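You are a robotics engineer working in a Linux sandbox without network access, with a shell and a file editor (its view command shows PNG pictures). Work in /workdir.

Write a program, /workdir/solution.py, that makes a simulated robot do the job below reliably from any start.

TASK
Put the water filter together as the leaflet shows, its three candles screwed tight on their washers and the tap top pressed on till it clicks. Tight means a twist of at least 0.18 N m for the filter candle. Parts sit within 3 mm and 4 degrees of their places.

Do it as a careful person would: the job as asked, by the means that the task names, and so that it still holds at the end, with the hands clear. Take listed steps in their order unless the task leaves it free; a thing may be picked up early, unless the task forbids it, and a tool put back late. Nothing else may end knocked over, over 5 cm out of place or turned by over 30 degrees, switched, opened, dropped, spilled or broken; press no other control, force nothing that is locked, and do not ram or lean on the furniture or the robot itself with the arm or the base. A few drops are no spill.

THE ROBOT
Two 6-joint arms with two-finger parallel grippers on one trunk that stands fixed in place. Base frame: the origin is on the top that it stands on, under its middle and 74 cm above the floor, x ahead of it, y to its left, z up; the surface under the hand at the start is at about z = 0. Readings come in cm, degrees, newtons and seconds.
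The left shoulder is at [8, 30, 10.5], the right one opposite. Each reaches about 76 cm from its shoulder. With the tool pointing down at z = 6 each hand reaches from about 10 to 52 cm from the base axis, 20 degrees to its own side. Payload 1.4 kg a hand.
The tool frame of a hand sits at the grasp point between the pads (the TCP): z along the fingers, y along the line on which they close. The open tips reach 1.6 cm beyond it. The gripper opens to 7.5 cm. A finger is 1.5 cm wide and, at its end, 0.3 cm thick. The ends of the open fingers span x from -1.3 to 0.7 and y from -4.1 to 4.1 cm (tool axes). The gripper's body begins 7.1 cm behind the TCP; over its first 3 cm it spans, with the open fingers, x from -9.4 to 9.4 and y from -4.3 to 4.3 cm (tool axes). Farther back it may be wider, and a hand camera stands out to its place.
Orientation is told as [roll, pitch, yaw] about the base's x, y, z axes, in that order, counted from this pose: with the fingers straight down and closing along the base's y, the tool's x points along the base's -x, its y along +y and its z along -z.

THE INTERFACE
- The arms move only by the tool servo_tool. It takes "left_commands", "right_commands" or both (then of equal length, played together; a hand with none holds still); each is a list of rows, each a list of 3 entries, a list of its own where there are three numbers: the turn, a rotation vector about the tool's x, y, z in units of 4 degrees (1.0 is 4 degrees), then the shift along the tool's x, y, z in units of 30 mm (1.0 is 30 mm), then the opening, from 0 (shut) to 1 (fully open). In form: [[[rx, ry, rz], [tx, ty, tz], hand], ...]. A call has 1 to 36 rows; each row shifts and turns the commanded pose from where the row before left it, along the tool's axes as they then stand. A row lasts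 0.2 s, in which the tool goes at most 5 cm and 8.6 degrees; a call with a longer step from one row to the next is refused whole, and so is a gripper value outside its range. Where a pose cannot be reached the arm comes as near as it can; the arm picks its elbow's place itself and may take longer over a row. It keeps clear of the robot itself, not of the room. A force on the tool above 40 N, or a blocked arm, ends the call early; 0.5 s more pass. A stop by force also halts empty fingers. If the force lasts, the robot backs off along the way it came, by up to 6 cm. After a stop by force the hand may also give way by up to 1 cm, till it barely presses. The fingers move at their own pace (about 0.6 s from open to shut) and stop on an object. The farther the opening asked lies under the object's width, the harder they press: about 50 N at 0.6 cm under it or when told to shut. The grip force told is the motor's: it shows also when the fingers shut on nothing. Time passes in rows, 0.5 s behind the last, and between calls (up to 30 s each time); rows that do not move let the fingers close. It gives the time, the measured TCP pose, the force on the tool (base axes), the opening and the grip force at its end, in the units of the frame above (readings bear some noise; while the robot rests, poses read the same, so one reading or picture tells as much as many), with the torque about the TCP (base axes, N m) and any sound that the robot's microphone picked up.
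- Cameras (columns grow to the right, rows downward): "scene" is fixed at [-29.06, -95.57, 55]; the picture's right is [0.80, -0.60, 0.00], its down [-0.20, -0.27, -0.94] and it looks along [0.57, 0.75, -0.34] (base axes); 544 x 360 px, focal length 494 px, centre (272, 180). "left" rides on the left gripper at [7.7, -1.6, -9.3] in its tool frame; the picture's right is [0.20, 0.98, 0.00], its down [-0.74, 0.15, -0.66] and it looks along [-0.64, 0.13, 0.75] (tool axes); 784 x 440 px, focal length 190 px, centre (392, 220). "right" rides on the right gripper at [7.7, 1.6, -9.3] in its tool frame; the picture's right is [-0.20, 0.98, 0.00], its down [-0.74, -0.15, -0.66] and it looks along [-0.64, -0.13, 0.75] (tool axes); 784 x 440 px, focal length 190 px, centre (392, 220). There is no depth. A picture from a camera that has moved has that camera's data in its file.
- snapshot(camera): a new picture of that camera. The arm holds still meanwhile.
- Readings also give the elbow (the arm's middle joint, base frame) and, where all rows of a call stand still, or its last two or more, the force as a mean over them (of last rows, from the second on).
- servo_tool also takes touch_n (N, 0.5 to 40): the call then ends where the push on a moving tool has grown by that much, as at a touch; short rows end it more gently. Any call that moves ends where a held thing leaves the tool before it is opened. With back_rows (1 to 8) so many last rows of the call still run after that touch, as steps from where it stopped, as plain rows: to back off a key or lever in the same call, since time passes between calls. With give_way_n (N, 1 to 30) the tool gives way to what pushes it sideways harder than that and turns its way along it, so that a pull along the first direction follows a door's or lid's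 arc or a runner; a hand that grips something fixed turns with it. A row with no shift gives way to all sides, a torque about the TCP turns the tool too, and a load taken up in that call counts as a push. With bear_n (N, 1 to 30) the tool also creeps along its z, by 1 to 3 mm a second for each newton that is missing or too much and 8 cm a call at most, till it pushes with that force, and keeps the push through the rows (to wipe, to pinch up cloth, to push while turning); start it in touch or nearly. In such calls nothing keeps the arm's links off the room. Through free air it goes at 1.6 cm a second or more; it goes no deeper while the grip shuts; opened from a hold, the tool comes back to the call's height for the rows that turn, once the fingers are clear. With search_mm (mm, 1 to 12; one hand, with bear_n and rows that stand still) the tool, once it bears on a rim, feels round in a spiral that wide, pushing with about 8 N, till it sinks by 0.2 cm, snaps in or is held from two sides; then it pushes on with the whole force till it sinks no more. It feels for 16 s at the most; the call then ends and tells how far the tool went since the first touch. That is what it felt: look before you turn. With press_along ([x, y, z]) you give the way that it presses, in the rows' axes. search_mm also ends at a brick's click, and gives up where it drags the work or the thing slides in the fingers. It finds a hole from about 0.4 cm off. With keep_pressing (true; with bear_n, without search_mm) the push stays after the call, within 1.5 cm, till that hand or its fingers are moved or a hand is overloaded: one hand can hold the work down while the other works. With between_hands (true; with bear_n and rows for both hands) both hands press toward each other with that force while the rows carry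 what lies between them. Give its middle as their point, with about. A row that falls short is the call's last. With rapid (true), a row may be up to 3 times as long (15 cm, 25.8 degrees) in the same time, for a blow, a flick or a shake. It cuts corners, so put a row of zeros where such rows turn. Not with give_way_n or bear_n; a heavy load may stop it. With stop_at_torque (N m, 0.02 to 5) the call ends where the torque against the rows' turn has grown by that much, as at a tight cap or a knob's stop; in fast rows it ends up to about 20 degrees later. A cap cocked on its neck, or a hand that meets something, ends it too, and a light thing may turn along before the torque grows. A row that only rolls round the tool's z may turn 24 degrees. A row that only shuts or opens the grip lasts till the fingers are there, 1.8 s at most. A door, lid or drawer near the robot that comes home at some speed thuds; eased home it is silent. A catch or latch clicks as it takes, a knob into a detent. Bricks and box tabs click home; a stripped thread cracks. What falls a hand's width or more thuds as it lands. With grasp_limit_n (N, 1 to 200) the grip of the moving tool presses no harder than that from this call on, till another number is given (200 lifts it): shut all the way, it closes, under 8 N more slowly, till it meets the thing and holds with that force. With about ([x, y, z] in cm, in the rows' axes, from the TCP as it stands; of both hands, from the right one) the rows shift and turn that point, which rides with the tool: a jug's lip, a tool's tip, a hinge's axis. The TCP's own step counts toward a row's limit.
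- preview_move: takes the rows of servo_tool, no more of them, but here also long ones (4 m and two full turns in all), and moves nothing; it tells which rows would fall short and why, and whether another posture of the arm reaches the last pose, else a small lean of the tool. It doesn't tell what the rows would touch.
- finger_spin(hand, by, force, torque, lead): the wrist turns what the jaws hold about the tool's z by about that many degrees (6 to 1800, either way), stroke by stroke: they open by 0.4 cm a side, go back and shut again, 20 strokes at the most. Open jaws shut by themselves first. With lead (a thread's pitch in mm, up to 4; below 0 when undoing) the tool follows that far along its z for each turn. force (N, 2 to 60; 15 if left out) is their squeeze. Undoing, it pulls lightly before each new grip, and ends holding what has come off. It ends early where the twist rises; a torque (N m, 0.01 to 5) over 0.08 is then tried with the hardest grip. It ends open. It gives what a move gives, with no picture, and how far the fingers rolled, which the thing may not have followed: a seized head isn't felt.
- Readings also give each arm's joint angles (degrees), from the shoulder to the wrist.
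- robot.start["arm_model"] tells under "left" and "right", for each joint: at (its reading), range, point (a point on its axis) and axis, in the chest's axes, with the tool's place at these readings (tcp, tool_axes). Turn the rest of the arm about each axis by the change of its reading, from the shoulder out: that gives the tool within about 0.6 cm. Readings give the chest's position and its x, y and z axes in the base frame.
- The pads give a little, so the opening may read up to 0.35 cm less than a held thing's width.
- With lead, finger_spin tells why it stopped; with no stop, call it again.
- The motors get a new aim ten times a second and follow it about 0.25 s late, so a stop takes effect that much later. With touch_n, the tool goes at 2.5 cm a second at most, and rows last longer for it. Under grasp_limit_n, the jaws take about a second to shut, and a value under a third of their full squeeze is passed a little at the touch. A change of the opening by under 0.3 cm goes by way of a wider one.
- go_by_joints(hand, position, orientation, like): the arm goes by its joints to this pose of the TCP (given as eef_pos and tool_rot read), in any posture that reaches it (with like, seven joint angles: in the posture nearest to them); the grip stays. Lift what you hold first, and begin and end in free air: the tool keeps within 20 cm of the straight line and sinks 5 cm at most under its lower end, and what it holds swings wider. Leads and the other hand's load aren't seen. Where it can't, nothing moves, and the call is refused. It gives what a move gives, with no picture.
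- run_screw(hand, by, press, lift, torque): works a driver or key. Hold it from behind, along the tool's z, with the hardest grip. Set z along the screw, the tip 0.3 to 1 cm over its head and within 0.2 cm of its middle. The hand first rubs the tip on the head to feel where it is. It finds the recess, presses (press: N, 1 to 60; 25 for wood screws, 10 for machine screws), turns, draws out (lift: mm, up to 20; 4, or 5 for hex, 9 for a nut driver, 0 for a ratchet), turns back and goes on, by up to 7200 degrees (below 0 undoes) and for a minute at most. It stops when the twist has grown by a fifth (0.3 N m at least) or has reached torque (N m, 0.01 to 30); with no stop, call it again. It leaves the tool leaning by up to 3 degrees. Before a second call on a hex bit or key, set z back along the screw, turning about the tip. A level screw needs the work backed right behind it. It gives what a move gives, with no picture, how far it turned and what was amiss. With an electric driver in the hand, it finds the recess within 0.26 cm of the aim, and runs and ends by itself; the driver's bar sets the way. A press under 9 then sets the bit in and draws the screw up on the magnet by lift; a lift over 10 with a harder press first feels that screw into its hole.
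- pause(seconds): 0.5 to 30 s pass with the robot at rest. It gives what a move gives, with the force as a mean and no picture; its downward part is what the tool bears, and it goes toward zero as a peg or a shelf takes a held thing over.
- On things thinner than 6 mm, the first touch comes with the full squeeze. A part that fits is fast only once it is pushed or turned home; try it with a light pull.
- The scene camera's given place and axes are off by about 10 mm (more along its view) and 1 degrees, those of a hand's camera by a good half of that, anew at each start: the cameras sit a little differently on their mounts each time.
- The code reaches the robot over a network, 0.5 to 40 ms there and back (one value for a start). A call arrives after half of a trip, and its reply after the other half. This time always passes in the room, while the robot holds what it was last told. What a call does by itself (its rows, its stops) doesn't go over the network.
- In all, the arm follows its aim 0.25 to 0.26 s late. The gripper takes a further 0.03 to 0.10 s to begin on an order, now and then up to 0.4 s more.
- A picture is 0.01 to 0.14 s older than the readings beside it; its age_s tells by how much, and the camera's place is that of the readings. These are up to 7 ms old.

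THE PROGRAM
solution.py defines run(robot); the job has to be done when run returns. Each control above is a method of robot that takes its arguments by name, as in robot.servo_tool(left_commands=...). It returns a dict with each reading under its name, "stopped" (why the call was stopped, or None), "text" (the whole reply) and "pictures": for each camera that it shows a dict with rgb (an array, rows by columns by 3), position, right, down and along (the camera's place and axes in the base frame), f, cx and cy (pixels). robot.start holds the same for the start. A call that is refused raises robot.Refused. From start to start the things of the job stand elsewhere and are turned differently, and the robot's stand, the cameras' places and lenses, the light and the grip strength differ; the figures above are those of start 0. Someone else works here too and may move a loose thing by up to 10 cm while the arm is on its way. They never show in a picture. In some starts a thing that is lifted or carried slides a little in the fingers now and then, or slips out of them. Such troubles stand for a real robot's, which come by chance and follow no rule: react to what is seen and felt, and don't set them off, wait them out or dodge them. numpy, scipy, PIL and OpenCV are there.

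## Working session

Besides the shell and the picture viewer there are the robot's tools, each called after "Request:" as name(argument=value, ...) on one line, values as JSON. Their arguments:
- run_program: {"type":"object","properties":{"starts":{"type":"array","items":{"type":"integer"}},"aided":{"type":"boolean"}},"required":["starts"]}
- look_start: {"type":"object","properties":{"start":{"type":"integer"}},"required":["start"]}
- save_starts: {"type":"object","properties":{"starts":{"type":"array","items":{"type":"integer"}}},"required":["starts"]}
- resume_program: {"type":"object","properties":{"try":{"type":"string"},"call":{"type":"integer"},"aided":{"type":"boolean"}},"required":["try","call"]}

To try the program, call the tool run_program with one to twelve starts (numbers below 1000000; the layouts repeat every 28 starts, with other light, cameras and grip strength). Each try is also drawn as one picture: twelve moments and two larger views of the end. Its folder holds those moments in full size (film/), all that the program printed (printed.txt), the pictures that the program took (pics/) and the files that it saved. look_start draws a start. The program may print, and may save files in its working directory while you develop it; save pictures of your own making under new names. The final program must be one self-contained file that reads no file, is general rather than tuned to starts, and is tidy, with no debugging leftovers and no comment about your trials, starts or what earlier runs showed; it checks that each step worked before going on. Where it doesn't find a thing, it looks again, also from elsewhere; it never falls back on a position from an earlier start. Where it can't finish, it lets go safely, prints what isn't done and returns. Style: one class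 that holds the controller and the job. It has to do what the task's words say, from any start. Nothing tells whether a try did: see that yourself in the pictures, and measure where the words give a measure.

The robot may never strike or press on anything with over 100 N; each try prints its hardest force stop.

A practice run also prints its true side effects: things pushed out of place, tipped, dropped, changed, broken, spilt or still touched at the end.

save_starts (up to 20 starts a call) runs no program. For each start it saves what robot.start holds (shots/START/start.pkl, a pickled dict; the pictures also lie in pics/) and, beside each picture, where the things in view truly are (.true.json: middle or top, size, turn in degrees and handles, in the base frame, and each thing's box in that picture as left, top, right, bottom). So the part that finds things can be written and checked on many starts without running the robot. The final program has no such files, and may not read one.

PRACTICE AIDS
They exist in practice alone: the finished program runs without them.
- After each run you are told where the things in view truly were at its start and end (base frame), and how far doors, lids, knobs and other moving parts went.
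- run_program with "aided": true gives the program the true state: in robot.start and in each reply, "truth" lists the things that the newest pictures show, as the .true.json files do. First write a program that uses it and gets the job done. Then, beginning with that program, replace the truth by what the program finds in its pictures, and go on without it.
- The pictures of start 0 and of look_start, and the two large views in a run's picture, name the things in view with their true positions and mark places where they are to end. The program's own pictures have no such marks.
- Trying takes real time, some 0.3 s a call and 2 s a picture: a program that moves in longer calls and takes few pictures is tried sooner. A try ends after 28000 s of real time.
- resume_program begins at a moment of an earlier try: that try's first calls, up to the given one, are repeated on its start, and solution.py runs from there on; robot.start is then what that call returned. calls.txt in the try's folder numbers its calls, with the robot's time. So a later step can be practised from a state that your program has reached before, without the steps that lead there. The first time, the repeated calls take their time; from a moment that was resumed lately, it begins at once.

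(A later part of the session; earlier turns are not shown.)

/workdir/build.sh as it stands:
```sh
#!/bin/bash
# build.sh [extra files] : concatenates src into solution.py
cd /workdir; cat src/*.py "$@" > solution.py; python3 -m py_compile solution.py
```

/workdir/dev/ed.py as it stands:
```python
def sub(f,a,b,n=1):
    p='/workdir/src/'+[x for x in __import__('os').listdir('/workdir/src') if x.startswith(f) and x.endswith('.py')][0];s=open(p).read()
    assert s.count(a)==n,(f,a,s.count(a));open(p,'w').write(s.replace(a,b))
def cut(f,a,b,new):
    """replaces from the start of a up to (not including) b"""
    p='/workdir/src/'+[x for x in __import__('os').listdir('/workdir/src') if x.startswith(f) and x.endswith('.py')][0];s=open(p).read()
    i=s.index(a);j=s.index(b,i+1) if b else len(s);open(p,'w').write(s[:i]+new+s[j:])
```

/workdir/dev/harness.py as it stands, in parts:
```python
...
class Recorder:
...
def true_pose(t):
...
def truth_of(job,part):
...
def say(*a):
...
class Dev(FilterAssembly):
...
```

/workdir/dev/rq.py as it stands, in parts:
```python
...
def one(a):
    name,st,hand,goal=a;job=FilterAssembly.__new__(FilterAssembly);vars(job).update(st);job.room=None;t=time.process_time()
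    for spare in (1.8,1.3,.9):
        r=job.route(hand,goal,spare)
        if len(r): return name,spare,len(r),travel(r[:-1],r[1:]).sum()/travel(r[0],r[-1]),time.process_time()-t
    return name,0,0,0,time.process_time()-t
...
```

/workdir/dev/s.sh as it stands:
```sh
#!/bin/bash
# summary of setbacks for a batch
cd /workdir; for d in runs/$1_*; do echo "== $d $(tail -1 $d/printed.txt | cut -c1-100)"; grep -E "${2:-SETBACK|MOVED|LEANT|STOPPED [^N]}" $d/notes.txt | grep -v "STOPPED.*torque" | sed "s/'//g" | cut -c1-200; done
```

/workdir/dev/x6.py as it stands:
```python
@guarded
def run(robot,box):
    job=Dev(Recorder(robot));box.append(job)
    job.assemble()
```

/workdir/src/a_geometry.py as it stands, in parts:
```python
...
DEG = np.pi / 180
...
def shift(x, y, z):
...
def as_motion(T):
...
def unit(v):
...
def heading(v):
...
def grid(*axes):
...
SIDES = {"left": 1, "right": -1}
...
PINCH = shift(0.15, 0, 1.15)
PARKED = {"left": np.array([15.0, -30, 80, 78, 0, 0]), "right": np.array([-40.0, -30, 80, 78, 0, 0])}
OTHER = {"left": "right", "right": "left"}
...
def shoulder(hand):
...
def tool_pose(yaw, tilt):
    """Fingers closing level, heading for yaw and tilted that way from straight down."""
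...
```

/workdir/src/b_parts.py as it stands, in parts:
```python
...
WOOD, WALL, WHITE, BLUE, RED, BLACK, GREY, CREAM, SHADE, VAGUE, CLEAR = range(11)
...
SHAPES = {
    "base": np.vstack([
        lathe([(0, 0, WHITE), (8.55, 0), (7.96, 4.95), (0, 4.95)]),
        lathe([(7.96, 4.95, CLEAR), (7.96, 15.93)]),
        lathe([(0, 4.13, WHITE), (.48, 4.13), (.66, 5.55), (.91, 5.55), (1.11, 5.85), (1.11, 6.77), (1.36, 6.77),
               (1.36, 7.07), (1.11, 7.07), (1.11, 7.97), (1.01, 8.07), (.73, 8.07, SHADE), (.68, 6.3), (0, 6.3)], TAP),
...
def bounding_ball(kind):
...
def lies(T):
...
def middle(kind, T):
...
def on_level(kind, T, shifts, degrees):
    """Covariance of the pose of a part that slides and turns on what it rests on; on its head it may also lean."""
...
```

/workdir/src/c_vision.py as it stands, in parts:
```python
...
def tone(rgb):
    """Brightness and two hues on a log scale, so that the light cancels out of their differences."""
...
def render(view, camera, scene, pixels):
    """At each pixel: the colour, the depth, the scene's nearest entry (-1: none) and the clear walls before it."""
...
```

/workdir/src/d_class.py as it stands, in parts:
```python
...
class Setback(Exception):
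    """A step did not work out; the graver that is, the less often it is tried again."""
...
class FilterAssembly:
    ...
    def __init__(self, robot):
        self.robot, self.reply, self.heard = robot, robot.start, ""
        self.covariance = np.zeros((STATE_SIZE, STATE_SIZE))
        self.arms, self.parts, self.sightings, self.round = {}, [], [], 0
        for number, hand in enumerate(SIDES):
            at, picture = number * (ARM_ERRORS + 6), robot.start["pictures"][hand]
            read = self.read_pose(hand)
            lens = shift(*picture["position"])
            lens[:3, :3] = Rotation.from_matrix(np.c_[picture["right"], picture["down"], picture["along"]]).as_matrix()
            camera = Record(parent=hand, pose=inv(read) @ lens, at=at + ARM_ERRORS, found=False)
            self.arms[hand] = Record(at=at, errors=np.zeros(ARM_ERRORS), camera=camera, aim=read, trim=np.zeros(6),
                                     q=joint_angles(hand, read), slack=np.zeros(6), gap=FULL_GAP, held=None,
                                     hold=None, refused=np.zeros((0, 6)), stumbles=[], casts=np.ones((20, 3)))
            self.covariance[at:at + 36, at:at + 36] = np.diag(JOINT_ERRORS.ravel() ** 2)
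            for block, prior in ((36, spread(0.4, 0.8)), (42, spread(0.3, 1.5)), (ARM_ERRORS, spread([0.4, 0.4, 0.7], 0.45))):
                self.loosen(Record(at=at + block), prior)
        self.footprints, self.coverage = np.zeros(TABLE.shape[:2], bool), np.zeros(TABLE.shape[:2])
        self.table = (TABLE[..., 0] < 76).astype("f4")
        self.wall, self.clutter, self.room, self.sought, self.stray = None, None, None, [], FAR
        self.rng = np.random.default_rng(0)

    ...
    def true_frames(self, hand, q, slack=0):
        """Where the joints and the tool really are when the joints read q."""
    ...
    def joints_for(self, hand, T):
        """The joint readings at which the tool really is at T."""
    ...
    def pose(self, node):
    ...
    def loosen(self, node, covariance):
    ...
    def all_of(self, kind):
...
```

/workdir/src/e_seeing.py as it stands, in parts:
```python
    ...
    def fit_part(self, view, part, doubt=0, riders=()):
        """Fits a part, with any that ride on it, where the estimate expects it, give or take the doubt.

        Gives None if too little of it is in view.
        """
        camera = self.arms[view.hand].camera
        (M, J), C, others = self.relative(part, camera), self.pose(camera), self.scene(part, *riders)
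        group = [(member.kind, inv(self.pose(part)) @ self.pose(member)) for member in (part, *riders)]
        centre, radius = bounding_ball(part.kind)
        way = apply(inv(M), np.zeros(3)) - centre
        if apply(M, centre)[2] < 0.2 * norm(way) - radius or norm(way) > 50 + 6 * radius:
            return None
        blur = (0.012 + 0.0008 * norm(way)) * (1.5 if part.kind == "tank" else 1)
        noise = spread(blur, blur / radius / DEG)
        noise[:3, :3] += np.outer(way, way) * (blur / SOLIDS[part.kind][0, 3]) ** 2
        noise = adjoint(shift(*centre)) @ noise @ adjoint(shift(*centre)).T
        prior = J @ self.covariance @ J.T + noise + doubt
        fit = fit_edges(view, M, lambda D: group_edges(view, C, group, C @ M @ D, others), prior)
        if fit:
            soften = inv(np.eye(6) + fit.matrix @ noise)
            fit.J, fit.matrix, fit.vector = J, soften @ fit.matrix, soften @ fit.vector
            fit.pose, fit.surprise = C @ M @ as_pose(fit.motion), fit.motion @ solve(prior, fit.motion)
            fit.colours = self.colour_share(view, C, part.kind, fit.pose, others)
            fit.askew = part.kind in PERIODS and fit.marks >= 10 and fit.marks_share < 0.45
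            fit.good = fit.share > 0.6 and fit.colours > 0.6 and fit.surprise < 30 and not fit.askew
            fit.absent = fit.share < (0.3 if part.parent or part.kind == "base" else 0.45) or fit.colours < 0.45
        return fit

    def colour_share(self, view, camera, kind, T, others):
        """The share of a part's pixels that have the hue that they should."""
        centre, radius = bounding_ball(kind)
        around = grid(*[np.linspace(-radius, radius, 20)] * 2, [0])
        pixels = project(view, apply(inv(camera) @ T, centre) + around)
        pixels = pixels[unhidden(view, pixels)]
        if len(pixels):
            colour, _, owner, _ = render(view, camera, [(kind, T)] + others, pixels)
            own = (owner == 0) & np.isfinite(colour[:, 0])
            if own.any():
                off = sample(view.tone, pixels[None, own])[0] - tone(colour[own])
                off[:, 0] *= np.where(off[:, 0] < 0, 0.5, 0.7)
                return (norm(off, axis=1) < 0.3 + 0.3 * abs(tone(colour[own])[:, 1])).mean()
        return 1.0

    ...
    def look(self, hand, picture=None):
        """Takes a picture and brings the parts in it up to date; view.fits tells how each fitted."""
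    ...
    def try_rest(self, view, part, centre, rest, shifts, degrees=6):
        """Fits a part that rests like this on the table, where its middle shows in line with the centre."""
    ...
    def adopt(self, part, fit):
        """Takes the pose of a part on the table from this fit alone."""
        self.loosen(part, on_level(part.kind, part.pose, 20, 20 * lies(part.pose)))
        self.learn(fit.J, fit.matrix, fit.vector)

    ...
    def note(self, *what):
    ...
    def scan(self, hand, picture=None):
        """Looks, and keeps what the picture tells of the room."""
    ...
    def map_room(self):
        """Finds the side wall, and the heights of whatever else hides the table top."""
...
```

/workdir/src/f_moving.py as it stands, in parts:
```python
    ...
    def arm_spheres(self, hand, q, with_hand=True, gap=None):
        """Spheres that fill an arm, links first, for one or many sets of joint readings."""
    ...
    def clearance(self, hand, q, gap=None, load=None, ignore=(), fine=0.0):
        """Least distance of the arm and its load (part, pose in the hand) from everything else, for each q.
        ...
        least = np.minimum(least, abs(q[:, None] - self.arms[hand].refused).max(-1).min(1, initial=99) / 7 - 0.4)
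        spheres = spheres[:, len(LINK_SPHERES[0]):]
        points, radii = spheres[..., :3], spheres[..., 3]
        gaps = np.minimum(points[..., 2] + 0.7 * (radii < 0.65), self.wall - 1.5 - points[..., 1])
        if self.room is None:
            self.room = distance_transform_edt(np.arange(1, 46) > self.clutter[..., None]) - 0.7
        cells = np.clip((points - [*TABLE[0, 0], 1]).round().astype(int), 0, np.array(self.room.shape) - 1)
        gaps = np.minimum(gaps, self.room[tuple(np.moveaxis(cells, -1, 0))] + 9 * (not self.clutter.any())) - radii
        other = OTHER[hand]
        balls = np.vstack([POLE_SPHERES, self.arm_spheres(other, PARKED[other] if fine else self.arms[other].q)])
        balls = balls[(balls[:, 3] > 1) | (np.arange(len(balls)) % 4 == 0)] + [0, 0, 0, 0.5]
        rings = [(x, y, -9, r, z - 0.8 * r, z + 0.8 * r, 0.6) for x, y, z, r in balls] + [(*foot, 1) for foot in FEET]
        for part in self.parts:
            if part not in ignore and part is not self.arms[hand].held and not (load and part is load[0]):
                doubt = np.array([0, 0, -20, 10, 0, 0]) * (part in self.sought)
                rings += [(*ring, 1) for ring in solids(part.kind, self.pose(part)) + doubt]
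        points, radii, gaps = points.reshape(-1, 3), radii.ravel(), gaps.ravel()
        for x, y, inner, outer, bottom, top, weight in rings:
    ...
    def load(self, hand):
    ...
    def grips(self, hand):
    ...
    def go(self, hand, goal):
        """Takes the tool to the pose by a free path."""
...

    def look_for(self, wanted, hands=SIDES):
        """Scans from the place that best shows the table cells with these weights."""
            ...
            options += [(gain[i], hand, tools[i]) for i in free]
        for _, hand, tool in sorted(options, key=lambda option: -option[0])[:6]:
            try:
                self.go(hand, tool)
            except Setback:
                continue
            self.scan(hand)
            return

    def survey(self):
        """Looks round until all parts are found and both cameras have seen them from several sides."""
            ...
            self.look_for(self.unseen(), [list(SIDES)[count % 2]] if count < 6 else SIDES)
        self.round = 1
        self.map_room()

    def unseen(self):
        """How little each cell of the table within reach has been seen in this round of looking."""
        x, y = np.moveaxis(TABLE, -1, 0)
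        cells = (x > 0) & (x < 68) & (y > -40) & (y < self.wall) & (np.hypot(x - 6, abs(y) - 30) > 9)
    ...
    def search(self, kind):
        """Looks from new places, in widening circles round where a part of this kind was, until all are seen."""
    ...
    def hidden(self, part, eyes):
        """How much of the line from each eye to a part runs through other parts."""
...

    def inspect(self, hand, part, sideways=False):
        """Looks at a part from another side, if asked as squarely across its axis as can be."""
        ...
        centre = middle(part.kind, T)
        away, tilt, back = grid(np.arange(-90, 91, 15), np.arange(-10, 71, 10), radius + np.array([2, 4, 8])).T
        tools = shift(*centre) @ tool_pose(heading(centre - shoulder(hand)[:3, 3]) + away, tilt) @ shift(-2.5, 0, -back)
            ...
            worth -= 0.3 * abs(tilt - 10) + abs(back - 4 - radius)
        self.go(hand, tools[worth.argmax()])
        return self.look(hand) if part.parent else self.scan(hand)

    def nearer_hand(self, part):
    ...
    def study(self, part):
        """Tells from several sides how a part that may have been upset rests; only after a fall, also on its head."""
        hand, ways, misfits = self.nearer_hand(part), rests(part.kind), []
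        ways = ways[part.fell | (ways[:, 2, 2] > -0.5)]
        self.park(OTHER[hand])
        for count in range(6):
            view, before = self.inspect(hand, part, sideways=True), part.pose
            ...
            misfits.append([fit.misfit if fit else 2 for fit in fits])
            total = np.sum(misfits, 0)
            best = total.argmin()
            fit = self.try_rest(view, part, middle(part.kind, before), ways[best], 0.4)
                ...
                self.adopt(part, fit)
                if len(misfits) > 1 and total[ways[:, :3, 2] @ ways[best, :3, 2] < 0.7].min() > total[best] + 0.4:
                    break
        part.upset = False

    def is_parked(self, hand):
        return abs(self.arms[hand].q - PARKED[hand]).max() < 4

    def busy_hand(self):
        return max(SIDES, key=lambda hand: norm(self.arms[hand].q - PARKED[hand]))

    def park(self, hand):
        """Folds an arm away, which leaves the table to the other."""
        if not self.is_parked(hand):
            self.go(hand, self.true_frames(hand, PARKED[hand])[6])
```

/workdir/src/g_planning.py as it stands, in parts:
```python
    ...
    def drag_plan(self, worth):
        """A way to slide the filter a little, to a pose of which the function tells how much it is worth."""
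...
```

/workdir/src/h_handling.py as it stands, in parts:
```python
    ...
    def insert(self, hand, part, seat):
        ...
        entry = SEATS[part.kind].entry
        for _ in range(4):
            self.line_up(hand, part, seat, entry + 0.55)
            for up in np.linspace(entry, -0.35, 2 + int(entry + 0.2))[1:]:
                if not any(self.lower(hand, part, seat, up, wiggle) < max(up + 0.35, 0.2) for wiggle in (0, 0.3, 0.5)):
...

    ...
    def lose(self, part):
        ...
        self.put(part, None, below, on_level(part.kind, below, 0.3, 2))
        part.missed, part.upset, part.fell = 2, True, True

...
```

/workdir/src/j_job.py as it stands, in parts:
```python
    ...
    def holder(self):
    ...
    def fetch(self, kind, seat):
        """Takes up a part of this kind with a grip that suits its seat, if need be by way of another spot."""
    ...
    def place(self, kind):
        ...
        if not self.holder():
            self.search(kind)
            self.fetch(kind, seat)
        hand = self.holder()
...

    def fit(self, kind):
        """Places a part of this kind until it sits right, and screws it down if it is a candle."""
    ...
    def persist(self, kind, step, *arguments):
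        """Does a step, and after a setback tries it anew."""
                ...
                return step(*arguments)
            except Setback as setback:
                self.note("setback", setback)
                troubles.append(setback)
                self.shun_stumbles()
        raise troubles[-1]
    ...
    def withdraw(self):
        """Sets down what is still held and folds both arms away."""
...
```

```bash
cd /workdir; cat > dev/_e.py <<'EOF'
from ed import *
# 2. viewpoints
sub('f_','''        for _, hand, tool in sorted(options, key=lambda option: -option[0])[:6]:
            try:
                self.go(hand, tool)
            except Setback:
                continue
            self.scan(hand)
            return
''','''        hand = self.visit(options)
        if hand:
            self.scan(hand)
''')
sub('f_','''    def look_for(self, wanted, hands=SIDES):''','''    def visit(self, options):
        """Goes to the best of these places (worth, hand, tool pose) that has a free path; gives the hand, if any."""
        for _, hand, tool in sorted(options, key=lambda option: -option[0])[:6]:
            try:
                self.go(hand, tool)
                return hand
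            except Setback:
                if self.holder():
                    raise
        return None

    def look_for(self, wanted, hands=SIDES):''')
sub('f_','''        away, tilt, back = grid(np.arange(-90, 91, 15), np.arange(-10, 71, 10), radius + np.array([2, 4, 8])).T''',
'''        away, tilt, back = grid(np.arange(-90, 91, 15), np.arange(-10, 71, 10), radius + np.array([2, 4, 8, 14])).T''')
sub('f_','''        self.go(hand, tools[worth.argmax()])
''','''        if not self.visit([(value, hand, tool) for value, tool in zip(worth, tools)]):
            raise Setback("the %s hand cannot get a look at the %s" % (hand, part.kind))
''')
# 3. parking
sub('a_','''PARKED = {"left": np.array([15.0, -30, 80, 78, 0, 0]), "right": np.array([-40.0, -30, 80, 78, 0, 0])}''',
'''PARKED = {"left": np.array([15.0, -30, 80, 78, 0, 0]), "right": np.array([-40.0, -30, 80, 78, 0, 0])}''')
sub('d_','''hold=None, refused=np.zeros((0, 6)), stumbles=[], casts=np.ones((20, 3)))''','''hold=None, parked=PARKED[hand], refused=np.zeros((0, 6)), stumbles=[],
                                     casts=np.ones((20, 3)))''')
sub('f_','''self.arm_spheres(other, PARKED[other] if fine else self.arms[other].q)])''','''self.arm_spheres(OTHER[hand], other.parked if fine else other.q)])''')
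sub('f_','''        other = OTHER[hand]
''','''        other = self.arms[OTHER[hand]]
''')
sub('f_','''abs(self.arms[hand].q - PARKED[hand]).max() < 4''','''abs(self.arms[hand].q - self.arms[hand].parked).max() < 4''')
sub('f_','''norm(self.arms[hand].q - PARKED[hand]))''','''norm(self.arms[hand].q - self.arms[hand].parked))''')
sub('f_','''self.true_frames(hand, PARKED[hand])[6])''','''self.true_frames(hand, self.arms[hand].parked)[6])''')
sub('f_','''        self.round = 1
        self.map_room()
''','''        self.round = 1
        self.map_room()
        # A side wall that is close by leaves the folded arm less room to swing out.
        folded = PARKED["left"] - np.outer(np.arange(0, 26, 5), np.eye(6)[0])
        self.arms["left"].parked = folded[np.minimum(self.clearance("left", folded, fine=0.1), 1.5).argmax()]
''')
# 4. guards
sub('j_','''        for _ in range(4):
            loose = ''','''        for _ in range(4):
            self.search(kind)
            loose = ''')
sub('j_','''            self.search(kind)
            self.fetch(kind, seat)''','''            self.fetch(kind, seat)''')
sub('j_','''            except Setback as setback:
                self.note("setback", setback)
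                troubles.append(setback)
''','''            except (Setback, ValueError) as trouble:
                self.note("setback", trouble)
                troubles.append(trouble if isinstance(trouble, Setback) else Setback("no plan: %s" % trouble))
''')
# 5. veiled parts
sub('e_','''            fit.colours = self.colour_share(view, C, part.kind, fit.pose, others)''','''            fit.colours, veiled = self.colour_share(view, C, part.kind, fit.pose, others)''')
sub('e_','''            fit.absent = fit.share < (0.3 if part.parent or part.kind == "base" else 0.45) or fit.colours < 0.45
''','''            fit.absent = fit.share < (0.3 if part.parent or part.kind == "base" else 0.45) or fit.colours < 0.45
            fit.absent &= bool(part.parent) or veiled < 0.5
''')
sub('e_','''        """The share of a part's pixels that have the hue that they should."""''','''        """The share of a part's pixels that have the hue that they should, and of those behind another's clear wall."""''')
sub('e_','''            colour, _, owner, _ = render(view, camera, [(kind, T)] + others, pixels)''','''            colour, _, owner, layers = render(view, camera, [(kind, T)] + others, pixels)''')
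sub('e_','''                return (norm(off, axis=1) < 0.3 + 0.3 * abs(tone(colour[own])[:, 1])).mean()
        return 1.0''','''                right = norm(off, axis=1) < 0.3 + 0.3 * abs(tone(colour[own])[:, 1])
                return right.mean(), (layers[own] > 0).mean() * (CLEAR not in SHAPES[kind][:, 10])
        return 1.0, 0.0''')
# 6. evidence of which end is which
sub('e_','''        self.loosen(part, on_level(part.kind, part.pose, 20, 20 * lies(part.pose)))
''','''        part.sureness = 0
        self.loosen(part, on_level(part.kind, part.pose, 20, 20 * lies(part.pose)))
''')
sub('h_','''        part.missed, part.upset, part.fell = 2, True, True''','''        part.missed, part.upset, part.fell, part.sureness = 2, True, True, 0''')
sub('f_','''        ways = ways[part.fell | (ways[:, 2, 2] > -0.5)]
''','''        ways = ways[part.fell | (ways[:, 2, 2] > -0.5)]
        known = part.sureness * (ways[:, :3, 2] @ part.pose[:3, 2] < -0.1)
''')
sub('f_','''            total = np.sum(misfits, 0)
''','''            total = known + np.sum(misfits, 0)
''')
sub('f_','''                if len(misfits) > 1 and total[ways[:, :3, 2] @ ways[best, :3, 2] < 0.7].min() > total[best] + 0.4:
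                    break
''','''                alike = ways[:, :3, 2] @ ways[best, :3, 2]
                part.sureness = min(total[alike < -0.1].min(initial=9) - total[best], 0.5)
                if len(misfits) > 1 and total[alike < 0.7].min() > total[best] + 0.4:
                    break
''')
EOF
cd dev; python3 _e.py; cd ..; ./build.sh; sed -n '/def study/,/def is_parked/p' src/f_moving.py; cat dev/t43.py | head -30
```

```text
    def study(self, part):
        """Tells from several sides how a part that may have been upset rests; only after a fall, also on its head."""
        hand, ways, misfits = self.nearer_hand(part), rests(part.kind), []
        ways = ways[part.fell | (ways[:, 2, 2] > -0.5)]
        known = part.sureness * (ways[:, :3, 2] @ part.pose[:3, 2] < -0.1)
        self.park(OTHER[hand])
        for count in range(6):
            view, before = self.inspect(hand, part, sideways=True), part.pose
            fits = [self.try_rest(view, part, middle(part.kind, before), rest, 0.4) for rest in ways]
            if not any(fit and fit.good for fit in fits):
                self.put(part, None, before, on_level(part.kind, before, 0.7, 5))
                if count > 2 * len(misfits):
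                    part.missed = 1
                    raise Setback("the %s is not where it was" % part.kind)
                continue
            misfits.append([fit.misfit if fit else 2 for fit in fits])
            total = known + np.sum(misfits, 0)
            best = total.argmin()
            fit = self.try_rest(view, part, middle(part.kind, before), ways[best], 0.4)
            self.note("study", part, view, fits, total)
            if fit and fit.good:
                self.adopt(part, fit)
                alike = ways[:, :3, 2] @ ways[best, :3, 2]
                part.sureness = min(total[alike < -0.1].min(initial=9) - total[best], 0.5)
                if len(misfits) > 1 and total[alike < 0.7].min() > total[best] + 0.4:
                    break
        part.upset = False

    def is_parked(self, hand):
from lib import *
def why(job,hand,q):
    """clearance by cause"""
    load=job.load(hand);out={}
    arm=job.arms[hand];ref=arm.refused;arm.refused=np.zeros((0,6))
    base=job.clearance(hand,q[None],load=load)[0];out['all']=round(base,1);out['joint']=round(0.6*(joint_margin(q)-1),1)
    for p in job.parts:
        c=job.clearance(hand,q[None],load=load,ignore=[p])[0]
        if c>base+.05: out[p.kind]=round(c,1)
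    w=job.wall;job.wall=200;c=job.clearance(hand,q[None],load=load)[0];job.wall=w
    if c>base+.05: out['wall']=round(c,1)
    cl=job.clutter;job.clutter=cl*0;job.room=None;c=job.clearance(hand,q[None],load=load)[0];job.clutter=cl;job.room=None
    if c>base+.05: out['clutter']=round(c,1)
    arm.refused=ref;return out
if __name__=='__main__':
  for a in sys.argv[1:]:
    run,n=a.split(':');job=load_job(f'runs/{run}/ck_s{n}.pkl')
    hand=max(SIDES,key=lambda h:len(job.arms[h].refused));arm=job.arms[hand];goal=arm.refused[-1];arm.refused=arm.refused[:-1]
    print(a,hand,'held',arm.held and arm.held.kind,'refused',len(arm.refused),'wall',job.wall);print('  from',arm.q.round(0),job.pose(hand)[:3,3].round(0),why(job,hand,arm.q));print('  to',goal.round(0),job.true_frames(hand,goal)[6][:3,3].round(0),why(job,hand,goal))
    for spare in (1.8,1.3,.9):
        t=time.time();print('  ',spare,[len(job.route(hand,goal,spare)) for _ in range(3)],round(time.time()-t,1))
```

```bash
cd /workdir; cat > dev/_e.py <<'EOF'
from ed import *
sub('f_','''                if self.holder():
                    raise
''','''                if self.arms[hand].held and not self.grips(hand):
                    raise
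''')
EOF
cd dev; python3 _e.py; cd ..; cat >> dev/lib.py <<'EOF'

_load_job=load_job
def load_job(path):
    job=_load_job(path)
    for h,a in job.arms.items(): vars(a).setdefault('parked',PARKED[h])
    for p in job.parts: vars(p).setdefault('sureness',0)
    return job
EOF
sed -i "s/vars(job).update(st);job.room=None;t=/vars(job).update(st);job.room=None;[vars(a).setdefault('parked',PARKED[h]) for h,a in job.arms.items()];t=/" dev/rq.py
python3 dev/t43.py 039_start627:18 039_start627:25 039_start627:29 039_start627:51; cat dev/mc.py | head -50
```

```text
039_start627:18 left held None refused 0 wall 42
  from [-32.  -2.  80.  68.  -0.   3.] [34. 13. 25.] {'all': np.float64(4.0), 'joint': np.float64(9.4)}
  to [ 15. -30.  80.  78.  -0.  -0.] [25. 35. 35.] {'all': np.float64(-0.5), 'joint': np.float64(3.6), 'wall': np.float64(3.6)}
   1.8 [0, 0, 0] 0.0
   1.3 [0, 0, 0] 0.0
   0.9 [0, 0, 0] 0.0
039_start627:25 left held None refused 1 wall 42
  from [-19.  62.  31.  65.  57.  70.] [55.  2.  9.] {'all': np.float64(0.0), 'joint': np.float64(0.3), 'tank': np.float64(0.3)}
  to [-19.  55.  57.  35.  66.  60.] [55.  0.  5.] {'all': np.float64(-0.7), 'joint': np.float64(5.6)}
   1.8 [0, 0, 0] 0.0
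   1.3 [0, 0, 0] 0.0
   0.9 [0, 0, 0] 0.0
039_start627:29 left held None refused 2 wall 42
  from [-18.  63.  28.  67.  58.  70.] [55.  2.  9.] {'all': np.float64(-0.3), 'joint': np.float64(-0.1), 'tank': np.float64(-0.1)}
  to [-21.  40.  88.  -4.  55.  35.] [54.  0.  5.] {'all': np.float64(-0.7), 'joint': np.float64(11.9)}
   1.8 [0, 0, 0] 0.0
   1.3 [0, 0, 0] 0.0
   0.9 [0, 0, 0] 0.0
039_start627:51 left held None refused 15 wall 42
  from [-16.  57.  40.  55.  69.  66.] [55.  2. 11.] {'all': np.float64(0.4), 'joint': np.float64(2.3), 'tank': np.float64(1.3)}
  to [-21.  41.  87.  -3.  55.  34.] [54. -1.  5.] {'all': np.float64(-0.9), 'joint': np.float64(11.6), 'base': np.float64(-0.7)}
   1.8 [0, 0, 0] 0.0
   1.3 [0, 0, 0] 0.0
   0.9 [0, 0, 0] 0.0
"""virtual planning after a part was slid by someone: mc.py KIND N"""
from lib import *
from multiprocessing import Pool
def gap(job,part,T):
    g=99
    for a in solids(part.kind,T):
        for o in job.parts:
            if o is part: continue
            for b in solids(o.kind,job.pose(o)):
                if a[4]<b[5] and b[4]<a[5]: g=min(g,norm(a[:2]-b[:2])-a[3]-b[3])
    room=distance_transform_edt((job.clutter==0)&(TABLE[...,1]<job.wall))
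    c=(T[:2,3]-TABLE[0,0]).round().astype(int)
    g=min(g,room[c[0],c[1]]-SOLIDS[part.kind][0,3])
    for f in FEET: g=min(g,norm(T[:2,3]-f[:2])-f[3]-SOLIDS[part.kind][0,3])
    return g
def virtual(job,steps=STEPS):
    out=[]
    for kind in steps:
        for _ in range(5):
            seat=job.next_seat(kind)
            plan=max((job.direct_plan(p,seat) for p in job.all_of(kind) if not p.seat),key=lambda p:p.ease)
            if plan.ease>=.7 or _==4: break
            mv=job.easing_move(plan.part,seat)
            if mv.ease<max(plan.ease+.2,.15): break
            out.append(f'{kind}({plan.ease:.1f}):mv {mv.part.kind} {mv.ease:.1f}')
            if getattr(mv,'goal',None) is not None: mv.part.pose=mv.goal
            elif mv.spot is None: return out+['side'],True
            else: mv.part.pose=shift(*mv.spot,0)@turn(2,heading(mv.part.pose[:2,0]))
        part=plan.part
        if plan.ease<.15:
            picks=[job.pick_eases(h,part).max() for h in SIDES];places=[job.seat_eases(h,part,seat).max() for h in SIDES]
            return out+[f'FAIL {kind} {job.pose(part)[:2,3].round(0)} pick {np.round(picks,1)} place {np.round(places,1)}'],False
        job.put(part,seat.on,seat.pose,spread(.05,.2));part.seat=seat
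        if kind=='candle':
            w=max(job.best_stroke(h,part).worth for h in SIDES)
            if w<20: out.append(f'stroke {w:.0f}')
    return out,True
def fresh(f):
    job=load_job(f);job.table=(job.clutter==0).astype('f4')
    job.wall=min(job.wall,job.pose(job.all_of('base')[0])[1,3]+48)
    for h in SIDES: job.arms[h].q=PARKED[h];job.arms[h].refused=np.zeros((0,6));job.sought=[]
    return job
def one(a):
    f,seed=a;job=fresh(f);rng=np.random.default_rng(seed)
    part=job.all_of(sys.argv[1])[seed%COUNTS[sys.argv[1]]]
    for _ in range(200):
        d=rng.uniform(5,10)*turn(2,rng.uniform(0,360))[:3,0];T=shift(*d)@part.pose@turn(2,rng.uniform(-9,9))
        if gap(job,part,T)>1: break
    else: return a,None,['no room'],True
    part.pose=T;t=time.time();o,ok=virtual(job)
```

```bash
cd /workdir; cat > dev/_e.py <<'EOF'
from ed import *
cut('f_','''    def inspect(self, hand, part, sideways=False):''','''    def study(self, part):''','''    def viewpoints(self, hand, part, sideways):
        """Places (worth, hand, tool pose) to see a part from another side, if asked squarely across its axis."""
        T, radius, arm = self.pose(part), bounding_ball(part.kind)[1], self.arms[hand]
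        centre = middle(part.kind, T)
        away, tilt, back = grid(np.arange(-90, 91, 15), np.arange(-10, 71, 10), radius + np.array([2, 4, 8, 13])).T
        tools = shift(*centre) @ tool_pose(heading(centre - shoulder(hand)[:3, 3]) + away, tilt) @ shift(-2.5, 0, -back)
        q, eyes = self.joints_for(hand, tools), (tools @ arm.camera.pose)[:, :3, 3]
        worth = np.minimum(norm(q - arm.q, axis=1), 40) + self.rng.uniform(0, 20, len(q))
        free = self.clearance(hand, q, load=self.load(hand), fine=0.1)
        worth += 100 * np.minimum(free, 2.2)
        if radius < 6:
            worth -= 100 * np.sqrt(self.hidden(part, eyes))
        if sideways:
            worth -= 100 * abs(unit(eyes - centre) @ T[:3, 2]) + 3 * back
        else:
            worth -= 0.3 * abs(tilt - 10) + abs(back - 4 - radius)
        return [(worth[i], hand, tools[i]) for i in np.flatnonzero(free > 0.5)]

    def inspect(self, hand, part, sideways=False):
        self.park(OTHER[hand])
        if not self.visit(self.viewpoints(hand, part, sideways)):
            raise Setback("the %s hand cannot get a look at the %s" % (hand, part.kind))
        return self.look(hand) if part.parent else self.scan(hand)

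    def viewing_hand(self, part):
        """The hand that has the better views of a part."""
        return max(SIDES, key=lambda hand: sum(sorted(worth + 50 for worth, *_ in self.viewpoints(hand, part, True))[-9:]))

''')
sub('f_','''self.nearer_hand(part), rests''','''self.viewing_hand(part), rests''')
sub('f_','''< -0.1)
        self.park(OTHER[hand])
''','''< -0.1)
''')
sub('j_','self.nearer_hand(','self.viewing_hand(')
EOF
cd dev; python3 _e.py; cd ..; cat > dev/t50.py <<'EOF'
from lib import *
for a in sys.argv[1:]:
    run,n,kind=a.split(':');job=load_job(f'runs/{run}/ck_s{n}.pkl');p=job.all_of(kind)[0]
    folded = PARKED["left"] - np.outer(np.arange(0, 26, 5), np.eye(6)[0]);c=job.clearance("left", folded, fine=0.1);print(c,job.wall,job.pose(p)[:3,3],[(q.kind,job.pose(q)[:2,3].round()) for q in job.parts])
    for h in SIDES:
        job.arms[h].refused=np.zeros((0,6));v=sorted(job.viewpoints(h,p,True),key=lambda o:-o[0]);print(h,len(v),[(round(w),t[:3,3].round()) for w,_,t in v[:5]])
    print(job.viewing_hand(p))
EOF
python3 dev/t50.py 039_start627:25:seal "039_start623:341:tap top"; grep -n -B3 -A3 "^18 STEP" runs/039_start627/notes.txt | cut -c1-300; grep -n "MISHAP\|seal n" runs/039_start627/notes.txt | head -20 | cut -c1-300
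```

```text
[-0.51  0.31  1.03  1.74  2.46  2.32] 42 [54.68 -4.04 -0.  ] [('candle', array([39., 19.])), ('tank', array([54., 25.])), ('lid', array([ 33., -29.])), ('cap', array([ 50., -30.])), ('strainer', array([ 52., -17.])), ('washer', array([ 16., -25.])), ('seal', array([55., -4.])), ('base', array([42.,  0.])), ('candle', array([22.,  1.])), ('tap top', array([19., -7.])), ('washer', array([ 21., -15.])), ('candle', array([ 28., -16.])), ('deck', array([24., 30.])), ('washer', array([ 43., -15.]))]
left 3 [(37, array([52.,  3., 14.])), (34, array([51.,  5., 12.])), (-60, array([49.,  3., 12.]))]
right 24 [(216, array([ 53., -11.,   8.])), (215, array([ 54., -11.,   8.])), (204, array([ 54., -10.,   9.])), (202, array([ 54., -15.,  11.])), (201, array([ 49., -14.,  11.]))]
right
[3.6 3.6 3.6 3.6 3.6 3.6] 47 [54.07 11.52  0.01] [('deck', array([31., 36.])), ('tap top', array([54., 12.])), ('washer', array([34., 20.])), ('tank', array([52., 25.])), ('lid', array([ 30., -26.])), ('cap', array([ 47., -25.])), ('strainer', array([ 40., -10.])), ('seal', array([29.,  5.])), ('base', array([41.,  5.])), ('candle', array([17.,  6.])), ('candle', array([9., 1.])), ('washer', array([ 14., -13.])), ('washer', array([ 29., -12.])), ('candle', array([24., 21.]))]
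left 25 [(162, array([48., 16., 15.])), (147, array([50., 15., 16.])), (103, array([51., 19., 15.])), (103, array([51., 16., 16.])), (100, array([49., 18., 15.]))]
right 5 [(220, array([53., -2.,  9.])), (191, array([53., -0., 11.])), (133, array([53.,  3.,  7.])), (69, array([54.,  4.,  9.])), (-29, array([48.,  3., 13.]))]
left
12-16 look right seal n8 sh0.86 col0.21 sur0 BAD
13-18 look right base n44 sh0.93 col0.50 sur5 m4:1.00 BAD
14-checkpoint 0 call 18
15:18 STEP seal t 48.9 cpu 15
16-18 SETBACK no free path for the left hand ['place', 'fetch', 'study', 'park', 'go']
17-checkpoint s18 call 18
18-20 MOUNT left (np.float64(0.89), np.float64(0.55)) [0 0 0]
5:6 look left seal n16 sh0.00 col0.00 sur0 BAD
12:16 look right seal n8 sh0.86 col0.21 sur0 BAD
19:20 look left seal n11 sh0.70 col0.00 sur0 BAD; washer n27 sh0.41 col0.45 sur1 BAD
21:25 look left lid n12 sh0.61 col0.00 sur1 BAD; cap n8 sh0.88 col0.36 sur0 BAD; seal n18 sh0.78 col0.94 sur1 ok; candle n26 sh0.49 col0.79 sur0 BAD
25:27 look left lid n31 sh0.83 col0.16 sur2 BAD; seal n18 sh1.00 col0.94 sur8 ok
26:29 look left lid n12 sh0.48 col0.00 sur0 BAD; cap n8 sh0.88 col0.40 sur0 BAD; seal n14 sh0.86 col0.98 sur5 ok
30:31 look left lid n23 sh0.83 col0.14 sur2 BAD; cap n8 sh0.88 col0.47 sur0 BAD; seal n18 sh1.00 col0.93 sur7 ok
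34:35 look left lid n11 sh0.38 col0.00 sur3 BAD; cap n8 sh0.88 col0.33 sur1 BAD; seal n16 sh0.94 col0.96 sur3 ok
38:37 look left lid n14 sh0.71 col0.33 sur0 BAD; cap n8 sh0.75 col0.36 sur0 BAD; seal n18 sh1.00 col0.94 sur3 ok; candle n31 sh0.55 col0.76 sur0 BAD
42:41 look left lid n13 sh0.67 col0.00 sur2 BAD; cap n8 sh0.88 col0.56 sur0 BAD; seal n16 sh1.00 col0.97 sur3 ok
46:43 look left lid n22 sh0.77 col0.29 sur1 BAD; cap n8 sh0.75 col0.43 sur0 BAD; seal n18 sh1.00 col0.96 sur4 ok
47:45 look left lid n12 sh0.64 col0.00 sur2 BAD; cap n8 sh0.80 col0.40 sur1 BAD; seal n16 sh1.00 col0.97 sur4 ok
51:47 look left lid n19 sh0.84 col0.29 sur0 BAD; cap n8 sh0.88 col0.47 sur0 BAD; seal n18 sh1.00 col0.94 sur4 ok; candle n29 sh0.57 col0.80 sur0 BAD
52:49 look left lid n12 sh0.52 col0.00 sur1 BAD; cap n8 sh0.88 col0.44 sur0 BAD; seal n16 sh0.94 col0.95 sur4 ok; candle n26 sh0.53 col0.78 sur1 BAD
56:51 look left lid n20 sh0.85 col0.14 sur0 BAD; cap n8 sh0.75 col0.53 sur0 BAD; seal n18 sh1.00 col0.93 sur5 ok
```

```bash
cd /workdir; cat > dev/_e.py <<'EOF'
from ed import *
sub('f_','''    def inspect(self, hand, part, sideways=False):
        self.park(OTHER[hand])
        if not self.visit(self.viewpoints(hand, part, sideways)):
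            raise Setback("the %s hand cannot get a look at the %s" % (hand, part.kind))
        return self.look(hand) if part.parent else self.scan(hand)
''','''    def inspect(self, hand, part, sideways=False):
        """Looks at a part from another side, or if there is no way there, from where the hand is."""
        self.park(OTHER[hand])
        self.visit(self.viewpoints(hand, part, sideways))
        return self.look(hand) if part.parent else self.scan(hand)
''')
sub('f_','''            fits = [self.try_rest(view, part, middle(part.kind, before), rest, 0.4) for rest in ways]
''','''            fits = [self.try_rest(view, part, middle(part.kind, before), rest, 0.4) for rest in ways]
''')
EOF
cd dev; python3 _e.py; cd ..; cat > dev/x9.py <<'EOF'
@guarded
def run(robot,box):
    job=Dev(Recorder(robot));box.append(job)
    job.survey();base=job.all_of('base')[0]
    def force(yaw):
        T=base.pose
        def worth():
            m=as_motion(inv(T)@base.pose);return 1-abs(m[5]/DEG-yaw)/50+norm(m[:2])/15
        plan=job.drag_plan(worth);say('DRAGPLAN',plan.ease)
        if plan.ease>0:
            job.note('plan',plan);job.persist(None,job.drag,plan)
            t=truth_of(job,base);say('DRAGGED from',T[:2,3],heading(T[:2,0]),'goal',plan.goal[:2,3],heading(plan.goal[:2,0]),'est',base.pose[:2,3],heading(base.pose[:2,0]),'true',t and (true_pose(t)[:2,3],heading(true_pose(t)[:2,0]),t['tilt']))
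    force(24)
    job.fit('seal');job.fit('tap top')
    force(-24)
    job.withdraw()
EOF
./build.sh dev/harness.py dev/x9.py
```

```text
(no output)
```

Request:
run_program(starts=[632,633,634,635], aided=true)

```text
start 632: the program ran to its end; ended at 193 s after 96 calls; force stops 0; side effects: none; picture: runs/040_start632/film.png
truly, at the start (base frame, cm): water filter base middle [39.7, 35.0, 8.8], turned -90.0 degrees; tap seal middle [56.1, 46.1, 1.3], turned 120.0 degrees; candle deck middle [34.3, 64.4, 2.1], turned -89.0 degrees; sealing washer middle [19.0, 17.6, 0.4], turned -97.0 degrees; sealing washer middle [15.8, 35.0, 0.4], turned 43.0 degrees; sealing washer middle [18.7, 24.6, 0.4], turned -131.0 degrees; upper tank middle [58.5, 59.1, 5.6], turned 75.0 degrees; filter lid middle [30.5, 4.5, 1.4], turned -90.0 degrees; strainer cup middle [47.6, 18.0, 1.4], turned -82.0 degrees; filler cap middle [47.3, 4.5, 1.5], turned -96.0 degrees; tap top middle [35.0, 19.7, 1.6], turned -158.0 degrees; filter candle middle [13.2, 48.7, 4.2], turned -24.0 degrees; filter candle middle [13.6, 57.6, 4.2], turned -36.0 degrees; filter candle middle [21.9, 48.3, 4.2], turned -20.0 degrees; steamer hood middle [51.0, -30.0, 8.8], turned -90.0 degrees; idli mould middle [27.9, -29.0, 2.1], turned -90.0 degrees
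truly, at the end (base frame, cm): water filter base middle [39.0, 32.5, 8.8], turned -67.0 degrees; candle deck middle [34.3, 64.4, 2.1], turned -89.0 degrees; sealing washer middle [19.0, 17.6, 0.4], turned -97.0 degrees; sealing washer middle [15.8, 35.0, 0.4], turned 43.0 degrees; sealing washer middle [18.7, 24.6, 0.4], turned -131.0 degrees; upper tank middle [58.5, 59.1, 5.6], turned 75.0 degrees; filter lid middle [30.5, 4.5, 1.4], turned -90.0 degrees; strainer cup middle [47.6, 18.0, 1.4], turned -82.0 degrees; filler cap middle [47.3, 4.5, 1.5], turned -96.0 degrees; tap top middle [29.4, 28.5, 8.7], turned -161.0 degrees; filter candle middle [13.2, 48.7, 4.2], turned -24.0 degrees; filter candle middle [13.6, 57.6, 4.2], turned -36.0 degrees; filter candle middle [21.9, 48.3, 4.2], turned -20.0 degrees; steamer dish middle [37.5, -46.0, 7.9], turned -90.0 degrees; idli middle [26.2, -63.7, 1.5], turned -90.0 degrees; idli middle [34.0, -63.7, 1.5], turned -90.0 degrees

start 633: the program ran to its end; ended at 146 s after 82 calls; force stops 0; side effects: none; picture: runs/040_start633/film.png
truly, at the start (base frame, cm): water filter base middle [37.7, 34.6, 8.8], turned -90.0 degrees; tap seal middle [18.9, 30.0, 1.3], turned 68.0 degrees; candle deck middle [33.8, 63.7, 2.1], turned -97.0 degrees; sealing washer middle [33.0, 12.8, 0.4], turned 34.0 degrees; sealing washer middle [14.9, 24.8, 0.4], turned -93.0 degrees; sealing washer middle [33.0, 20.3, 0.4], turned 137.0 degrees; upper tank middle [64.2, 52.7, 5.6], turned 162.0 degrees; filter lid middle [19.9, 6.5, 1.4], turned 90.0 degrees; strainer cup middle [44.6, 16.8, 1.4], turned 81.0 degrees; filler cap middle [49.5, 3.5, 1.5], turned 100.0 degrees; tap top middle [40.5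, 3.8, 1.6], turned -69.0 degrees; filter candle middle [32.9, 48.5, 4.2], turned -23.0 degrees; filter candle middle [13.0, 50.1, 4.2], turned -14.0 degrees; steamer hood middle [51.5, -30.0, 8.8], turned -90.0 degrees; idli mould middle [27.9, -29.0, 2.1], turned -90.0 degrees; steamer dish middle [37.5, -46.0, 7.9], turned -90.0 degrees
truly, at the end (base frame, cm): water filter base middle [41.3, 37.1, 8.8], turned -94.0 degrees; candle deck middle [33.8, 63.7, 2.1], turned -97.0 degrees; sealing washer middle [33.0, 12.8, 0.4], turned 34.0 degrees; sealing washer middle [14.9, 24.8, 0.4], turned -93.0 degrees; sealing washer middle [33.0, 20.3, 0.4], turned 137.0 degrees; upper tank middle [64.2, 52.7, 5.6], turned 162.0 degrees; filter lid middle [19.9, 6.5, 1.4], turned 90.0 degrees; strainer cup middle [44.6, 16.8, 1.4], turned 81.0 degrees; filler cap middle [49.5, 3.5, 1.5], turned 100.0 degrees; tap top middle [31.0, 37.8, 8.7], turned -24.0 degrees; filter candle middle [32.9, 48.5, 4.2], turned -23.0 degrees; filter candle middle [13.0, 50.1, 4.2], turned -14.0 degrees; filter candle middle [15.6, 39.9, 4.2], turned -39.0 degrees; steamer dish middle [37.5, -46.0, 7.9], turned -90.0 degrees; idli middle [26.2, -63.7, 1.5], turned -90.0 degrees; steamer hood middle [51.5, -30.0, 8.8], turned -90.0 degrees

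start 634: the program ran to its end; ended at 204 s after 111 calls; force stops 0; side effects: none; picture: runs/040_start634/film.png
truly, at the start (base frame, cm): water filter base middle [38.1, 19.1, 8.8], turned -88.0 degrees; candle deck middle [26.8, 45.9, 2.1], turned -96.0 degrees; sealing washer middle [20.1, 0.3, 0.4], turned 7.0 degrees; sealing washer middle [5.1, 7.3, 0.4], turned 102.0 degrees; sealing washer middle [12.2, -0.4, 0.4], turned 178.0 degrees; upper tank middle [52.1, 44.0, 5.6], turned -91.0 degrees; filter lid middle [27.4, -12.2, 1.4], turned -88.0 degrees; strainer cup middle [42.1, 2.8, 1.4], turned -12.0 degrees; filler cap middle [43.1, -13.6, 1.5], turned -153.0 degrees; tap top middle [19.9, 13.2, 1.6], turned -65.0 degrees; filter candle middle [20.4, 21.6, 4.2], turned 0.0 degrees; filter candle middle [12.1, 19.4, 4.2], turned -144.0 degrees; filter candle middle [18.3, 30.7, 4.2], turned -41.0 degrees; idli mould middle [41.5, -32.3, 2.1], turned -110.0 degrees; idli mould middle [25.0, -33.3, 2.1], turned -55.0 degrees; steamer hood middle [46.0, -50.0, 8.8], turned -90.0 degrees
truly, at the end (base frame, cm): water filter base middle [38.3, 19.4, 8.8], turned -74.0 degrees; candle deck middle [26.8, 45.9, 2.1], turned -96.0 degrees; sealing washer middle [20.1, 0.3, 0.4], turned 7.0 degrees; sealing washer middle [5.1, 7.3, 0.4], turned 102.0 degrees; sealing washer middle [12.2, -0.4, 0.4], turned 178.0 degrees; upper tank middle [52.1, 44.0, 5.6], turned -91.0 degrees; filter lid middle [27.4, -12.2, 1.4], turned -88.0 degrees; strainer cup middle [42.1, 2.8, 1.4], turned -12.0 degrees; filler cap middle [43.1, -13.6, 1.5], turned -153.0 degrees; tap top middle [28.3, 16.6, 8.7], turned -55.0 degrees; filter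 candle middle [20.4, 21.6, 4.2], turned 0.0 degrees; filter candle middle [12.1, 19.4, 4.2], turned -144.0 degrees; filter candle middle [18.3, 30.7, 4.2], turned -41.0 degrees; steamer hood middle [46.0, -50.0, 8.8], turned -90.0 degrees; steamer dish middle [32.5, -66.0, 7.9], turned -90.0 degrees; peg block middle [18.2, -71.0, 0.8], turned -90.0 degrees

start 635: the program ran to its end; ended at 180 s after 94 calls; force stops 0; side effects: none; picture: runs/040_start635/film.png
truly, at the start (base frame, cm): water filter base middle [42.8, 24.6, 8.8], turned -91.0 degrees; tap seal middle [18.6, 28.0, 1.3], turned -104.0 degrees; candle deck middle [32.9, 54.5, 2.1], turned -90.0 degrees; sealing washer middle [35.7, 39.1, 0.4], turned -130.0 degrees; sealing washer middle [14.1, 5.9, 0.4], turned 69.0 degrees; sealing washer middle [23.7, 13.8, 0.4], turned -173.0 degrees; upper tank middle [56.4, 48.3, 5.6], turned -64.0 degrees; filter lid middle [30.7, -0.8, 1.4], turned -90.0 degrees; strainer cup middle [49.0, 7.9, 1.4], turned -88.0 degrees; filler cap middle [50.2, -3.9, 1.5], turned -91.0 degrees; tap top middle [32.6, 10.8, 1.6], turned -76.0 degrees; filter candle middle [26.6, 23.8, 4.2], turned 79.0 degrees; filter candle middle [17.6, 45.9, 4.2], turned 99.0 degrees; filter candle middle [16.0, 18.2, 4.2], turned -49.0 degrees; idli mould middle [46.5, -22.3, 2.1], turned -110.0 degrees; steamer hood middle [51.0, -40.0, 8.8], turned -90.0 degrees
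truly, at the end (base frame, cm): water filter base middle [41.4, 22.2, 8.8], turned -67.0 degrees; candle deck middle [32.9, 54.5, 2.1], turned -90.0 degrees; sealing washer middle [35.7, 39.1, 0.4], turned -130.0 degrees; sealing washer middle [14.1, 5.9, 0.4], turned 69.0 degrees; sealing washer middle [23.7, 13.8, 0.4], turned -173.0 degrees; upper tank middle [56.4, 48.3, 5.6], turned -64.0 degrees; filter lid middle [30.7, -0.8, 1.4], turned -90.0 degrees; strainer cup middle [49.0, 7.9, 1.4], turned -88.0 degrees; filler cap middle [50.2, -3.9, 1.5], turned -91.0 degrees; tap top middle [31.9, 18.1, 8.7], turned -72.0 degrees; filter candle middle [26.6, 23.8, 4.2], turned 79.0 degrees; filter candle middle [17.6, 45.9, 4.2], turned 99.0 degrees; filter candle middle [16.0, 18.2, 4.2], turned -49.0 degrees; steamer hood middle [51.0, -40.0, 8.8], turned -90.0 degrees; steamer dish middle [37.5, -56.0, 7.9], turned -90.0 degrees; idli mould middle [30.0, -23.3, 2.1], turned -55.0 degrees
```

```bash
cd /workdir; dev/s.sh 040 "SETBACK|DRAG|LEANT|STOPPED [^N]"; cat runs/040_*/printed.txt
```

```text
== runs/040_start632 
DRAGPLAN 1.132
33 plan base [41.8 35.7  0. ] left 1.13 (DRAG, array([41.8 , 32.33]), np.float64(24.805109427280904)) tilt 44 yaw -20 
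DRAGGED from [41.8  35.73] 0.8051084271973128 goal [41.8  32.33] 24.805109427280904 est [41.3  33.44] 23.049008622505394 true (array([40.65, 33.2 ]), np.float64(23.0), 0)
DRAGPLAN -9
== runs/040_start633 
DRAGPLAN 1.132
18 plan base [39.4 34.7  0. ] left 1.13 (DRAG, array([39.39, 38.12]), np.float64(23.903904045991776)) tilt 64 yaw 40 
DRAGGED from [39.39 34.72] -0.09611023219575782 goal [39.39 38.12] 23.903904045991776 est [39.61 36.23] 13.894076870333993 true (array([39.94, 35.53]), np.float64(14.0), 0)
DRAGPLAN 1.132
73 plan base [39.7 36.2  0. ] left 1.13 (DRAG, array([43.05, 36.2 ]), np.float64(-10.3680157855023)) tilt 60 yaw 20 
DRAGGED from [39.65 36.2 ] 13.632017483311367 goal [43.05 36.2 ] -10.3680157855023 est [43.08 37.39] -4.187355111488098 true (array([43.09, 36.98]), np.float64(-4.0), 0)
== runs/040_start634 
DRAGPLAN 1.132
18 plan base [40.6 18.4  0. ] left 1.13 (DRAG, array([40.61, 21.79]), np.float64(24.1452479335629)) tilt 40 yaw 10 
29 SETBACK the base is not where it was [drag, confirm]
39 SETBACK the base is not where it was [drag, confirm]
DRAGGED from [40.61 18.39] 0.1452823348944261 goal [40.61 21.79] 24.1452479335629 est [40.5  19.94] 14.595322933345289 true (array([39.92, 19.89]), np.float64(16.0), 0)
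DRAGPLAN -9
== runs/040_start635 
DRAGPLAN 1.132
17 plan base [43.6 25.2 -0. ] left 1.13 (DRAG, array([43.62, 21.78]), np.float64(24.15515222822095)) tilt 40 yaw 0 
28 SETBACK the base is not where it was [drag, confirm]
DRAGGED from [43.62 25.18] 0.15509275831226998 goal [43.62 21.78] 24.15515222822095 est [42.52 23.01] 23.611214353702753 true (array([43.05, 22.9 ]), np.float64(23.0), 0)
DRAGPLAN -9
```

```bash
cd /workdir; ./build.sh dev/harness.py dev/x6.py
```

```text
(no output)
```

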